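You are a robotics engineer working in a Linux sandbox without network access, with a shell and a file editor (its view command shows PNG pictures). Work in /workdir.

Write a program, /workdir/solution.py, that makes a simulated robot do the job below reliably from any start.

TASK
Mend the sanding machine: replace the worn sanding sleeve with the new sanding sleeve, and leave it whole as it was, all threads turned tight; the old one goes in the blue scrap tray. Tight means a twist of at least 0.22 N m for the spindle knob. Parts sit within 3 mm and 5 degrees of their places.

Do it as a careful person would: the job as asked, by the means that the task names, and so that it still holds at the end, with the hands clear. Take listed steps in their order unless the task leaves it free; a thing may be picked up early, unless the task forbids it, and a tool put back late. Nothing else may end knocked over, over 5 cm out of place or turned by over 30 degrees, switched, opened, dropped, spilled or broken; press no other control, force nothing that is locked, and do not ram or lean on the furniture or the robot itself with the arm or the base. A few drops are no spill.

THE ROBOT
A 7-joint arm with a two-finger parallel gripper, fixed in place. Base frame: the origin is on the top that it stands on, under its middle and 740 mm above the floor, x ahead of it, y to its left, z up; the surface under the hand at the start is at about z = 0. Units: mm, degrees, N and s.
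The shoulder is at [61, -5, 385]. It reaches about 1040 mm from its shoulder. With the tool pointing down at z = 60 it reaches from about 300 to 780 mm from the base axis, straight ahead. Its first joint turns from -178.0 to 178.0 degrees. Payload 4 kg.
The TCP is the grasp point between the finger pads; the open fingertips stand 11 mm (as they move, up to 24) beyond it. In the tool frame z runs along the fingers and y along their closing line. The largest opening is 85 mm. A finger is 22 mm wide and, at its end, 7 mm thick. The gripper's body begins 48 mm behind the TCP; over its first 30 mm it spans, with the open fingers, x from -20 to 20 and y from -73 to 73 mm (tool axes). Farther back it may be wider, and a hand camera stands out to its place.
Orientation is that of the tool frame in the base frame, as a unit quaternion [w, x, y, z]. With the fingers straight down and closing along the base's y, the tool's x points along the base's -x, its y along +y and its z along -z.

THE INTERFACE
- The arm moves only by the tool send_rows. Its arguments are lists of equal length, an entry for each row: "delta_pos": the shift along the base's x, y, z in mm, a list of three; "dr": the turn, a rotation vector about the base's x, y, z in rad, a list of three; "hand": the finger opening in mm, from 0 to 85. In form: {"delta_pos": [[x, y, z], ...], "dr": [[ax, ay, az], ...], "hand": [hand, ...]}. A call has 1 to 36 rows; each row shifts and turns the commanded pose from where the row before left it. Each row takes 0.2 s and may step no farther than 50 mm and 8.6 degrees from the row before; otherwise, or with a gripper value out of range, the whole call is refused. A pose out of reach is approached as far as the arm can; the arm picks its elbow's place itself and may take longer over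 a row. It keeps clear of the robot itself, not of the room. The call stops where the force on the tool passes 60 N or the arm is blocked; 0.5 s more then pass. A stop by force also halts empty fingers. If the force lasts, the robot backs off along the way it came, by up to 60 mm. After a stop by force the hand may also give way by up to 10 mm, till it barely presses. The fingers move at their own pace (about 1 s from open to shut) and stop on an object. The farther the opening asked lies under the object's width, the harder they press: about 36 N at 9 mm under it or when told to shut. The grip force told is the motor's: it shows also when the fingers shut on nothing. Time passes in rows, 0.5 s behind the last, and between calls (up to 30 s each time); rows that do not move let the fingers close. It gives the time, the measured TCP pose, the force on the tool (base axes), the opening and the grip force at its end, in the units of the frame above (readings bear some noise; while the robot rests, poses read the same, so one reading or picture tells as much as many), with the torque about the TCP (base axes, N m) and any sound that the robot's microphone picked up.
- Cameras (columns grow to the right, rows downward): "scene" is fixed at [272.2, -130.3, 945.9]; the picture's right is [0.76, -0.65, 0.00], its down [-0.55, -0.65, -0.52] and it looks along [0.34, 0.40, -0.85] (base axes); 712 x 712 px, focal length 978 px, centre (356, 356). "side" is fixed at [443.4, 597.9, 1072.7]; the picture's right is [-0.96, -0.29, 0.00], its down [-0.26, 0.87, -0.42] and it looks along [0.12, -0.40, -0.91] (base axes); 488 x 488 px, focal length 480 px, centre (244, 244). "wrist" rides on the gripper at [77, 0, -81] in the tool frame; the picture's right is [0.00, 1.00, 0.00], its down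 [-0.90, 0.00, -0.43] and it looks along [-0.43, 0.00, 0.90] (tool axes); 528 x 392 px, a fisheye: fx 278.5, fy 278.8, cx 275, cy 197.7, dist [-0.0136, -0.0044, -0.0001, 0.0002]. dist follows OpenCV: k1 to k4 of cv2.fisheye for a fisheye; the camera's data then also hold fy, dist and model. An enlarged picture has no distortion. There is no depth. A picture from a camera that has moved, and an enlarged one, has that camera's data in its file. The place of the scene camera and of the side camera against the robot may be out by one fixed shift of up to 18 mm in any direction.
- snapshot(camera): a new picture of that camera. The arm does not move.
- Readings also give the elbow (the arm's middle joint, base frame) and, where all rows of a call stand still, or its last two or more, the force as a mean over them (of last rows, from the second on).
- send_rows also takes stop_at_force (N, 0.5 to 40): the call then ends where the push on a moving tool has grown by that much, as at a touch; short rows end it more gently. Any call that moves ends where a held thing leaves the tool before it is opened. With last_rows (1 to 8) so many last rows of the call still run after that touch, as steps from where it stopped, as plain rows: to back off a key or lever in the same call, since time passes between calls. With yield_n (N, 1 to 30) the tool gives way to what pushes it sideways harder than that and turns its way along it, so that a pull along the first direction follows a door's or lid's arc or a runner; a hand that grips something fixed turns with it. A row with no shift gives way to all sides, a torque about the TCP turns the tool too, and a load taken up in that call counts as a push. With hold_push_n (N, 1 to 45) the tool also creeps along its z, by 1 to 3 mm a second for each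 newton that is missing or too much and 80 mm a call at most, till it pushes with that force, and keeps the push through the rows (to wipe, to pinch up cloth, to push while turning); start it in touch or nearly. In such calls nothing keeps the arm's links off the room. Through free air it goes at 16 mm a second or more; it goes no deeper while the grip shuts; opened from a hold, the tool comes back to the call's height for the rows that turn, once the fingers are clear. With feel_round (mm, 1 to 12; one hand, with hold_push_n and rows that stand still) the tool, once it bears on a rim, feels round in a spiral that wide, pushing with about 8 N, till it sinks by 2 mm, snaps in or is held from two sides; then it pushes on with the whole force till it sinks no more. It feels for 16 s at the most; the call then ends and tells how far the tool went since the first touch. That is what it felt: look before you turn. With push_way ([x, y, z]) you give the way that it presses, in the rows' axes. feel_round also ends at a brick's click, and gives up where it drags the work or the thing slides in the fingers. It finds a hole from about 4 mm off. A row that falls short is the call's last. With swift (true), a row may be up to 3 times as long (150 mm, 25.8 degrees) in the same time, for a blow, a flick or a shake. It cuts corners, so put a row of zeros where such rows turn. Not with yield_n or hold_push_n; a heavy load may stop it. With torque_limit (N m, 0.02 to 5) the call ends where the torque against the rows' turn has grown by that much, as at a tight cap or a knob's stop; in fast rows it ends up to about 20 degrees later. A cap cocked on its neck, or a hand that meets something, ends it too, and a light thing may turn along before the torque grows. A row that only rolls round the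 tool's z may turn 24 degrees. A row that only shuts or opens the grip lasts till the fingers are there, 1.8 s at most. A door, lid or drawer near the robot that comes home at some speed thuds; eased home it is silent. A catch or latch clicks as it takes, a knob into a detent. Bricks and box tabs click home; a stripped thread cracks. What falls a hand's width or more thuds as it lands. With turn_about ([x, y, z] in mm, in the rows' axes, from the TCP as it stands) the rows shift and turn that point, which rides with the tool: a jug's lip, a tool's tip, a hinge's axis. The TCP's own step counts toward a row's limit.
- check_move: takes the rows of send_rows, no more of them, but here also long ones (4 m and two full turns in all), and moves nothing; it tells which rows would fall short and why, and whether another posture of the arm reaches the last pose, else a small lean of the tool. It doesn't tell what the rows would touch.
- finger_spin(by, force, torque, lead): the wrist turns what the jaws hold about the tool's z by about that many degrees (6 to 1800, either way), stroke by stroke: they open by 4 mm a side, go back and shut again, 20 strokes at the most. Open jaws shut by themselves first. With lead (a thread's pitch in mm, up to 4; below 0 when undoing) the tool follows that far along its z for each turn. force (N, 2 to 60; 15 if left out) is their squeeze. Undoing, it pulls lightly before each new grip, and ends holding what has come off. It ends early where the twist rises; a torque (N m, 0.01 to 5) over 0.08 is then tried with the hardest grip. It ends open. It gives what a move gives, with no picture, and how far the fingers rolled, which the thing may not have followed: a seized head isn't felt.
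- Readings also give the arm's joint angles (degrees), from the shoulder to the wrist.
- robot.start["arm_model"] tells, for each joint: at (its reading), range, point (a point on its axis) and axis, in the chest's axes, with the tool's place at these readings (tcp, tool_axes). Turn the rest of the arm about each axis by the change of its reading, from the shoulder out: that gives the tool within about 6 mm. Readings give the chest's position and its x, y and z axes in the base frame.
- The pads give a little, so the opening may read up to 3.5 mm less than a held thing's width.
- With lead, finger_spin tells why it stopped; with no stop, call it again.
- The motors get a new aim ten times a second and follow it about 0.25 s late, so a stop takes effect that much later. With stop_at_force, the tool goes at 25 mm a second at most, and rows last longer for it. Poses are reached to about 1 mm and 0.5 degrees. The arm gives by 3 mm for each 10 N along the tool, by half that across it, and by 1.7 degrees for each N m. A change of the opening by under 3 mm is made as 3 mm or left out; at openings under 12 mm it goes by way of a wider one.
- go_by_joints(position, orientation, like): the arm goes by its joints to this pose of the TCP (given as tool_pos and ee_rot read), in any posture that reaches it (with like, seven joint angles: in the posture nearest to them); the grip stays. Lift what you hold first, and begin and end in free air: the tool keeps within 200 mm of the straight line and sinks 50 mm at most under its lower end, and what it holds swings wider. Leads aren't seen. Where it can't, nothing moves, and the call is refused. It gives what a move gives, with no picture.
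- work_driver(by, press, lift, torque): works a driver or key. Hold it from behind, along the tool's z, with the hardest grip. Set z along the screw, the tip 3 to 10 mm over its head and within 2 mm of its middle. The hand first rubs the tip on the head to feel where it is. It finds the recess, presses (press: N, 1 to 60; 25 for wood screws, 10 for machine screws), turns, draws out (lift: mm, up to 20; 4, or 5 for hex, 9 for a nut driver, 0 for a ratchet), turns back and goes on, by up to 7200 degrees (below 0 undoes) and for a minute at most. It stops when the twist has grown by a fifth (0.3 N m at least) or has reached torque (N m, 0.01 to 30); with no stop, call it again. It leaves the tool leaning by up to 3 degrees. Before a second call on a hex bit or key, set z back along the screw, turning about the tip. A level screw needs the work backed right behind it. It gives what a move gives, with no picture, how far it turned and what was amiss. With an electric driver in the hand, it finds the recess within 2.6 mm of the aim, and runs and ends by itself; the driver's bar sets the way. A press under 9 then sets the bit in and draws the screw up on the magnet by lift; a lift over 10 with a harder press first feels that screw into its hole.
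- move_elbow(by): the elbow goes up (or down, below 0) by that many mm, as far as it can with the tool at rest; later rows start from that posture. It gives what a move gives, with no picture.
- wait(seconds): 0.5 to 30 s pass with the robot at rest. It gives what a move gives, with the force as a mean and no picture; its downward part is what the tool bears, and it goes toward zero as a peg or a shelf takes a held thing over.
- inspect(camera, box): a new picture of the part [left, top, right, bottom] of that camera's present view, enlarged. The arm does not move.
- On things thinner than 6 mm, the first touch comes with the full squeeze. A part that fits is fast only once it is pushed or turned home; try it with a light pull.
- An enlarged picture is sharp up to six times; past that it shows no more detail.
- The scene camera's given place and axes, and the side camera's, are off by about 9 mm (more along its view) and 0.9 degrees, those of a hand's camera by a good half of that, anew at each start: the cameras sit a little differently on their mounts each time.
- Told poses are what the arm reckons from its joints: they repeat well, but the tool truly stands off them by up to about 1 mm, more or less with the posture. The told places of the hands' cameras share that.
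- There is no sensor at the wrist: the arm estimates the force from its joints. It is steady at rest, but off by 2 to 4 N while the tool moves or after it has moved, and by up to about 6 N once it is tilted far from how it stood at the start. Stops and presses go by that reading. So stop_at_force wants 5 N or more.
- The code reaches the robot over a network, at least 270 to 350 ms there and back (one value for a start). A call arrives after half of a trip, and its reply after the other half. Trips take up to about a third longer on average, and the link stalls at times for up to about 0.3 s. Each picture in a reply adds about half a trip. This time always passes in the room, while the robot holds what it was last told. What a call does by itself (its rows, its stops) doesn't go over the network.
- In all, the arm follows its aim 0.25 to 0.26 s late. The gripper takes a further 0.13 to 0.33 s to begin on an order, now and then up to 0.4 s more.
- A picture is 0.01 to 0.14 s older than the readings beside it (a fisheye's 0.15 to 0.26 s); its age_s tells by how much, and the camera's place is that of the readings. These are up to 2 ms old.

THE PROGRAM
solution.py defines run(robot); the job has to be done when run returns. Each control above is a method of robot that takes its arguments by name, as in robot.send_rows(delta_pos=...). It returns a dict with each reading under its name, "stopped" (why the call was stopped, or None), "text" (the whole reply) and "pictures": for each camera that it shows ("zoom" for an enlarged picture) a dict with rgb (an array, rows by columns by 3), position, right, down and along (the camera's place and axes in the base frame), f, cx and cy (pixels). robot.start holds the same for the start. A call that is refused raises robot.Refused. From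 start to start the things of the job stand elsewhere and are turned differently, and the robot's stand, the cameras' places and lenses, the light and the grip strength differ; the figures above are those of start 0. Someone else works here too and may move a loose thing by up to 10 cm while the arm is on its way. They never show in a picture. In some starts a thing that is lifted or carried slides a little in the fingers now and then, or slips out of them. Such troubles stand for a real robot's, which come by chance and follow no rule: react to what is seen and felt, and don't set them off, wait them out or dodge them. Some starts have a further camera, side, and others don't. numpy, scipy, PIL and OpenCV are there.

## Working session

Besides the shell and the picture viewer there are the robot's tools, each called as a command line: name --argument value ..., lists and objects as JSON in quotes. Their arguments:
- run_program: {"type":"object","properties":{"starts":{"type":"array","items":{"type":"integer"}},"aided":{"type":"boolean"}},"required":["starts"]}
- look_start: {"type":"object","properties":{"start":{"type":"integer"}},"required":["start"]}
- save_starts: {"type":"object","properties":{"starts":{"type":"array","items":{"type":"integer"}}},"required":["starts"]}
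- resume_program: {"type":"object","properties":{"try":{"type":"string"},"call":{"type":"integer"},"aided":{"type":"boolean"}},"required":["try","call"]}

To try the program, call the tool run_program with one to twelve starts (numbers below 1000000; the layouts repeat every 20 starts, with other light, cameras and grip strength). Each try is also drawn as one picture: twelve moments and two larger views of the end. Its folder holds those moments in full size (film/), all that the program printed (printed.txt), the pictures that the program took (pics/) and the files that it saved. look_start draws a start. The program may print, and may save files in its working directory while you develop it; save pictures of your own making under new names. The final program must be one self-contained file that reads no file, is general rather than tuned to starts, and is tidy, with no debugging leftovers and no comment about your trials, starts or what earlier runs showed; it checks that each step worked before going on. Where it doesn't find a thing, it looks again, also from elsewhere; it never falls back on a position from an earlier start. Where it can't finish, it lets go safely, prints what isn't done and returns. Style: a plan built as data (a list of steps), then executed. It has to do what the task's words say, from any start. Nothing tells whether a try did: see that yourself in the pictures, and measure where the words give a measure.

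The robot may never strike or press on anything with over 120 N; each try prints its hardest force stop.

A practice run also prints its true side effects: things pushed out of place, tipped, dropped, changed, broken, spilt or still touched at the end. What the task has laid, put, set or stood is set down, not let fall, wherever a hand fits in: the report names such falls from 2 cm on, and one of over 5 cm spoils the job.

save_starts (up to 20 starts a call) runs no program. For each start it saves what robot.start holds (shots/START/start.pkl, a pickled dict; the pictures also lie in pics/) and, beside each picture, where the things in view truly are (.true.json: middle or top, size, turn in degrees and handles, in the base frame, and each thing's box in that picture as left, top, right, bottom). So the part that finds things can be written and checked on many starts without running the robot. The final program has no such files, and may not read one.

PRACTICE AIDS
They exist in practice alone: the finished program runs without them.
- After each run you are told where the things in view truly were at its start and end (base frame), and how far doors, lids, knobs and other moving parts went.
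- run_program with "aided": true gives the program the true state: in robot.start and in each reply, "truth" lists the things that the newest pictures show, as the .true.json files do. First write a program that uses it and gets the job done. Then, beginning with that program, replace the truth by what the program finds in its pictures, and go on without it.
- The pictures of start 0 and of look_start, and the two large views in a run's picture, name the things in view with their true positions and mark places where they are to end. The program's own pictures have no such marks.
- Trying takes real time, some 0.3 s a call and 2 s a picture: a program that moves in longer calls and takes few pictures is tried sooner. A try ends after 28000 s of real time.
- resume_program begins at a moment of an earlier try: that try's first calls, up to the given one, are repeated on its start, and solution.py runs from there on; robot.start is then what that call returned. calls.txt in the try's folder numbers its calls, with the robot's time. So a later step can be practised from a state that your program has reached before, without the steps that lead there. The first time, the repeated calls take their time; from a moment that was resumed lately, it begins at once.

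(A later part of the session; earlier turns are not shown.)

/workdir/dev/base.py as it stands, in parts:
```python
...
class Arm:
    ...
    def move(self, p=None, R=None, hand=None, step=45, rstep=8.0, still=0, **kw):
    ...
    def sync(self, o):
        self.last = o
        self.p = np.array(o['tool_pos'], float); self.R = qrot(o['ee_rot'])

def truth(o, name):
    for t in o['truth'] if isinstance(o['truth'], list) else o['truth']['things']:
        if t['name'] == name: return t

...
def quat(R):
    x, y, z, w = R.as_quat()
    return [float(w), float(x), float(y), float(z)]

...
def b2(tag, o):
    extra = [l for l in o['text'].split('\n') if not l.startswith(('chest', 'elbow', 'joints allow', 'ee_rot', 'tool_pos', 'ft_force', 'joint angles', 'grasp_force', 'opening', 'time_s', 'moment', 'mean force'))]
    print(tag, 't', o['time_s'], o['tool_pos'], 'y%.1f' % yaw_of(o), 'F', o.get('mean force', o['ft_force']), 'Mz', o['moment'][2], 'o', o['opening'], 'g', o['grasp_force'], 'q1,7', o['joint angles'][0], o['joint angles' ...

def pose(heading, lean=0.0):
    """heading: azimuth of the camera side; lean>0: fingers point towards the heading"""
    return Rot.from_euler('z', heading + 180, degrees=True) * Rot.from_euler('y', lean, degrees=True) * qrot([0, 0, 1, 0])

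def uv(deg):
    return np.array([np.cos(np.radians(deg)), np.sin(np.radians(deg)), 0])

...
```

View /tmp/a.png

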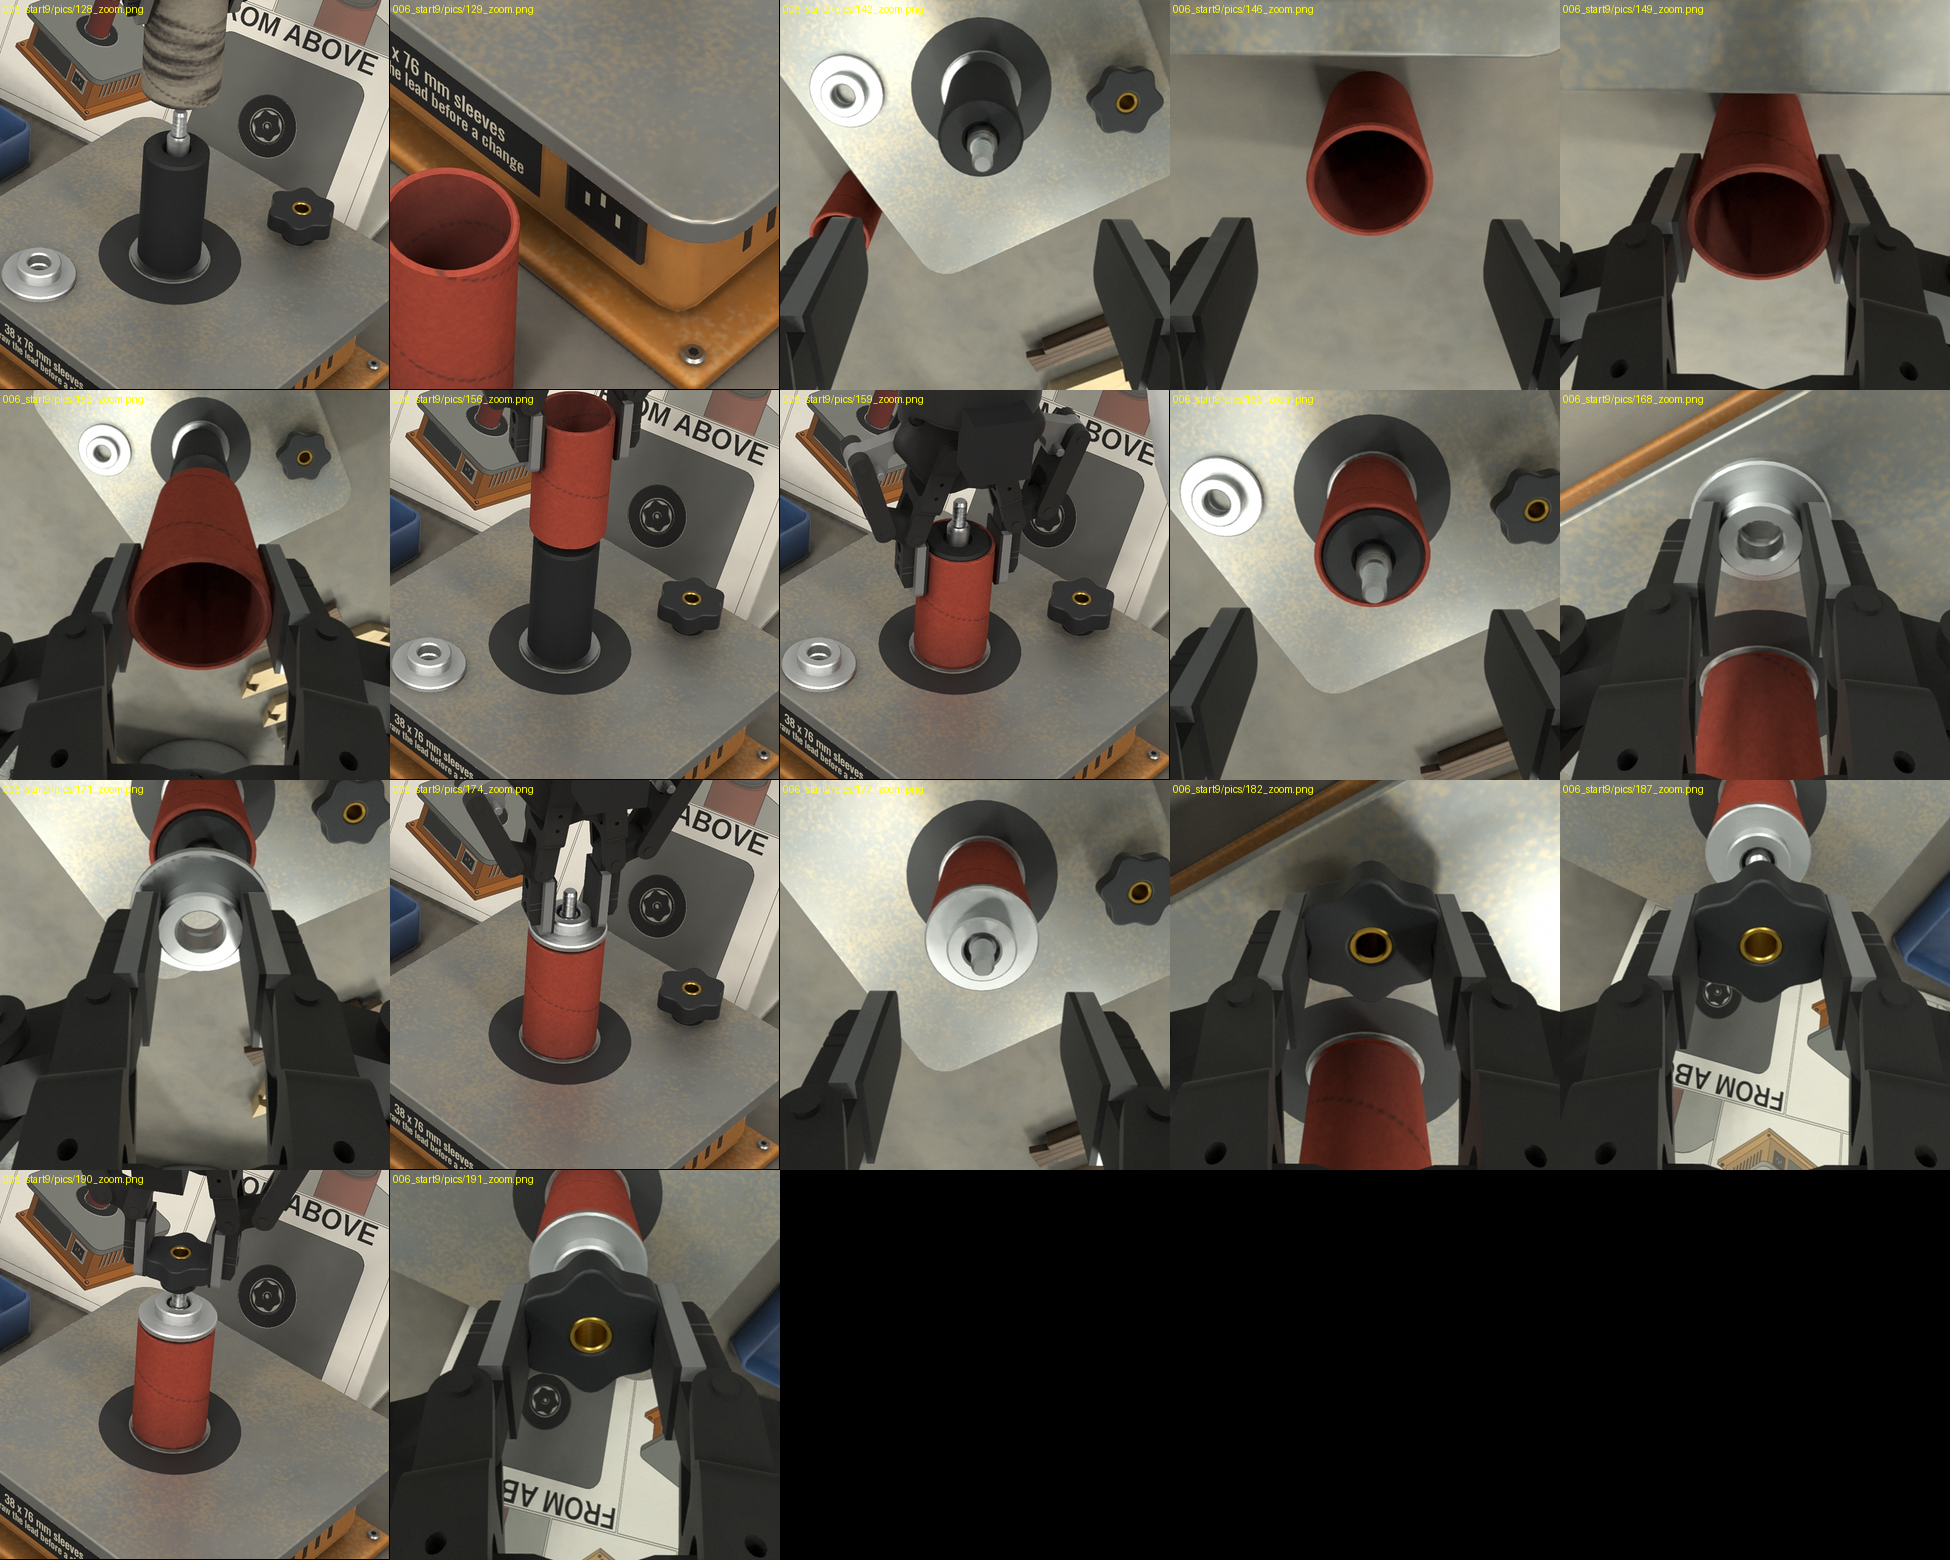

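```bash
cd /workdir; mkdir -p src; cat > src/a_geom.py <<'EOF'
# ---------------------------------------------------------------- geometry

UP = np.array([0.0, 0.0, 1.0])


def unit(v):
    v = np.asarray(v, float)
    return v / np.maximum(np.linalg.norm(v, axis=-1, keepdims=True), 1e-9)


def towards(degrees):
    """Level unit vector with this azimuth."""
    a = np.radians(degrees)
    return np.array([np.cos(a), np.sin(a), 0.0])


def azimuth(v):
    return float(np.degrees(np.arctan2(v[1], v[0])))


def wrap(degrees, period=360.0):
    return (degrees + period / 2) % period - period / 2


def at_height(p, z):
    return np.array([p[0], p[1], z], float)


def level_gap(a, b):
    return float(np.hypot(a[0] - b[0], a[1] - b[1]))


def angle_between(a, b):
    return float(np.degrees(np.arccos(np.clip(unit(a) @ unit(b), -1, 1))))


def about_vertical(degrees):
    return Rotation.from_euler("z", degrees, degrees=True)


def attitude(heading, lean=0.0):
    """Fingers down, the camera's side facing `heading`, the fingertips swung that way by `lean`."""
    return about_vertical(heading) * Rotation.from_euler("y", -lean, degrees=True) \
        * Rotation.from_euler("x", 180, degrees=True)


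def heading_of(rot):
    return azimuth(np.cross(UP, rot.apply([0, 1, 0])))


def square_to(axis):
    """Two unit vectors square to `axis` and to each other."""
    a = unit(np.cross([0, 1, 0] if abs(axis[1]) < 0.9 else [1, 0, 0], axis))
    return a, np.cross(axis, a)


def circle(centre, radius, axis=UP, count=72):
    a, b = square_to(axis)
    t = np.linspace(0, 2 * np.pi, count, endpoint=False)[:, None]
    return np.asarray(centre, float) + radius * (np.cos(t) * a + np.sin(t) * b)


class Frame:
    """A position and an orientation."""

    def __init__(self, pos, rot):
        self.pos, self.rot = np.array(pos, float), rot

    def __mul__(self, other):
        return Frame(self.out(other.pos), self.rot * other.rot)

    def inverse(self):
        return Frame(-self.rot.inv().apply(self.pos), self.rot.inv())

    def out(self, points):
        return np.asarray(points, float) @ self.rot.as_matrix().T + self.pos

    def into(self, points):
        return (np.asarray(points, float) - self.pos) @ self.rot.as_matrix()


def camera_frame(picture):
    axes = np.column_stack([picture[k] for k in ("right", "down", "along")])
    return Frame(picture["position"], Rotation.from_matrix(axes))


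def tool_frame(reading):
    w, x, y, z = reading["ee_rot"]
    return Frame(reading["tool_pos"], Rotation.from_quat([x, y, z, w]))


class View:
    """A picture with the place and the lens of its camera."""

    def __init__(self, picture, frame=None, tool=None):
        self.rgb = np.asarray(picture["rgb"], np.float32)
        self.frame = frame or camera_frame(picture)
        self.tool = tool
        self.focal = np.array([picture["f"], picture.get("fy", picture["f"])], float)
        self.middle = np.array([picture["cx"], picture["cy"]], float) - 0.5
        self.fisheye = picture.get("model") == "fisheye"
        self.dist = picture.get("dist")

    def _bend(self, theta):
        return theta * (1 + sum(k * theta ** (2 * i + 2) for i, k in enumerate(self.dist)))

    def project(self, points, frame=None):
        p = (frame or self.frame).into(points)
        if self.fisheye:
            off = np.maximum(np.linalg.norm(p[..., :2], axis=-1, keepdims=True), 1e-9)
            theta = np.minimum(np.arctan2(off, p[..., 2:]), 1.6)
            return self.middle + self.focal * p[..., :2] * self._bend(theta) / off
        return self.middle + self.focal * p[..., :2] / np.maximum(p[..., 2:], 1e-3)

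    def rays(self, pixels):
        q = (np.asarray(pixels, float) - self.middle) / self.focal
        if self.fisheye:
            bent = np.maximum(np.linalg.norm(q, axis=-1, keepdims=True), 1e-9)
            theta = bent
            for _ in range(5):
                theta = theta + bent - self._bend(theta)
            local = np.concatenate([q / bent * np.sin(theta), np.cos(theta)], -1)
        else:
            local = unit(np.concatenate([q, np.ones_like(q[..., :1])], -1))
        return local @ self.frame.rot.as_matrix().T

    def on_level(self, pixels, z):
        """Where the rays of these pixels meet the height z."""
        d = self.rays(pixels)
        return self.frame.pos + d * (z - self.frame.pos[2]) / np.minimum(d[..., 2:], -1e-3)

    def pixels_per_mm(self, point):
        local = self.frame.into(point)
        return self.focal[0] / (np.linalg.norm(local) if self.fisheye else max(local[2], 1.0))

    def shows(self, pixels, margin=2):
        h, w = self.rgb.shape[:2]
        u, v = pixels[..., 0], pixels[..., 1]
        return (u >= margin) & (v >= margin) & (u <= w - 1 - margin) & (v <= h - 1 - margin)

    def sample(self, pixels, image=None):
        image = self.rgb if image is None else image
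        flat = np.asarray(pixels, float).reshape(-1, 2)
        where = [flat[:, 1], flat[:, 0]]
        layers = image[..., None] if image.ndim == 2 else image
        values = np.stack([ndimage.map_coordinates(layers[..., c], where, order=1, mode="nearest")
                           for c in range(layers.shape[2])], -1)
        return values.reshape(pixels.shape[:-1] + image.shape[2:])


EOF
cat > dev/hdr.py <<'EOF'
import cv2
import numpy as np
from scipy import ndimage, optimize
from scipy.spatial.transform import Rotation

EOF
cat > dev/e6.py <<'EOF'
def run(robot):
    a = Arm(robot)
    rng = np.random.default_rng(int(abs(robot.start['tool_pos'][0]) * 10))
    S = np.array(truth(robot.start, 'spindle knob')['centre']) * [1, 1, 0]
    N = np.array(truth(robot.start, 'new sanding sleeve')['centre']) * [1, 1, 0]
    T = np.array(truth(robot.start, 'bobbin scrap')['top'])
    Z = lambda z: np.array([0, 0, z])
    log = {'truth': robot.start['truth'], 'start': robot.start, 'pics': []}
    w0 = robot.start['pictures']['wrist']
    am = robot.start['arm_model']
    t0 = tool_frame(robot.start)
    mount = t0.inverse() * camera_frame(w0)
    def snap(tag):
        o = robot.snapshot(camera='wrist'); log['pics'].append((tag, o['pictures']['wrist'], a.last['tool_pos'], a.last['ee_rot'], o['truth']))
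    def zoomto(tag, pts, pad=14):
        v = View(w0, tool_frame(a.last) * mount)
        px = v.project(pts); lo, hi = px.min(0) - pad, px.max(0) + pad
        c, h = (lo + hi) / 2, (hi - lo).max() / 2
        o = robot.inspect(camera='wrist', box=[int(max(0, c[0] - h)), int(max(0, c[1] - h)), int(min(528, c[0] + h)), int(min(392, c[1] + h))])
        log['pics'].append((tag, o['pictures']['zoom'], a.last['tool_pos'], a.last['ee_rot'], None))
    az = azimuth(T)
    o = robot.go_by_joints(position=list(480 * uv(az) + Z(400)), orientation=quat(attitude(az, 25)), like=[az + 15, 10, 15, 90, 0, 55, 0]); b2('gbj', o); print(o['joint angles'])
    a.sync(o); a.R = attitude(az, 25)
    snap('survey')
    az = azimuth(S)
    o = a.move(S - 30 * uv(az) + Z(320), attitude(az, 25)); b2('top', o); snap('top')
    both = np.vstack([circle(S + Z(84), 41), circle(S + Z(198), 21)])
    for h, z in ((0, 290), (120, 290), (120, 235), (0, 235), (-120, 235)):
        o = a.move(S + Z(z), attitude(az + h)); b2('cal', o); zoomto('cal', both)
    for i in range(3):
        e = S + Z(235) - o['tool_pos']
        o = a.move(a.p + e); b2(' settle', o)
    hd = azimuth(S - N)
    hd = az + np.clip(wrap(hd - az), -100, 100)
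    lean = -20 if np.hypot(*N[:2]) < 330 else 0
    if lean: hd = azimuth(N)
    o = a.move(a.p + Z(30))
    o = a.move(N + Z(240), attitude(hd, lean)); b2('new', o); snap('newtop')
    o = a.move(N + Z(125)); b2('new', o); print(o['joint angles'])
    zoomto('new', np.vstack([circle(N + Z(76), 30), circle(N + Z(0), 30)]))
    pickle.dump(log, open('log.pkl', 'wb'))
EOF
cat dev/hdr.py dev/base.py src/a_geom.py dev/e6.py > solution.py; python3 -c "
exec(open('solution.py').read()); print((attitude(33,25).as_matrix()-pose(33,25).as_matrix()).round(3), heading_of(attitude(33,25)))"
```

```text
[[ 0. -0.  0.]
 [ 0.  0. -0.]
 [ 0.  0.  0.]] 33.00000000000001
```

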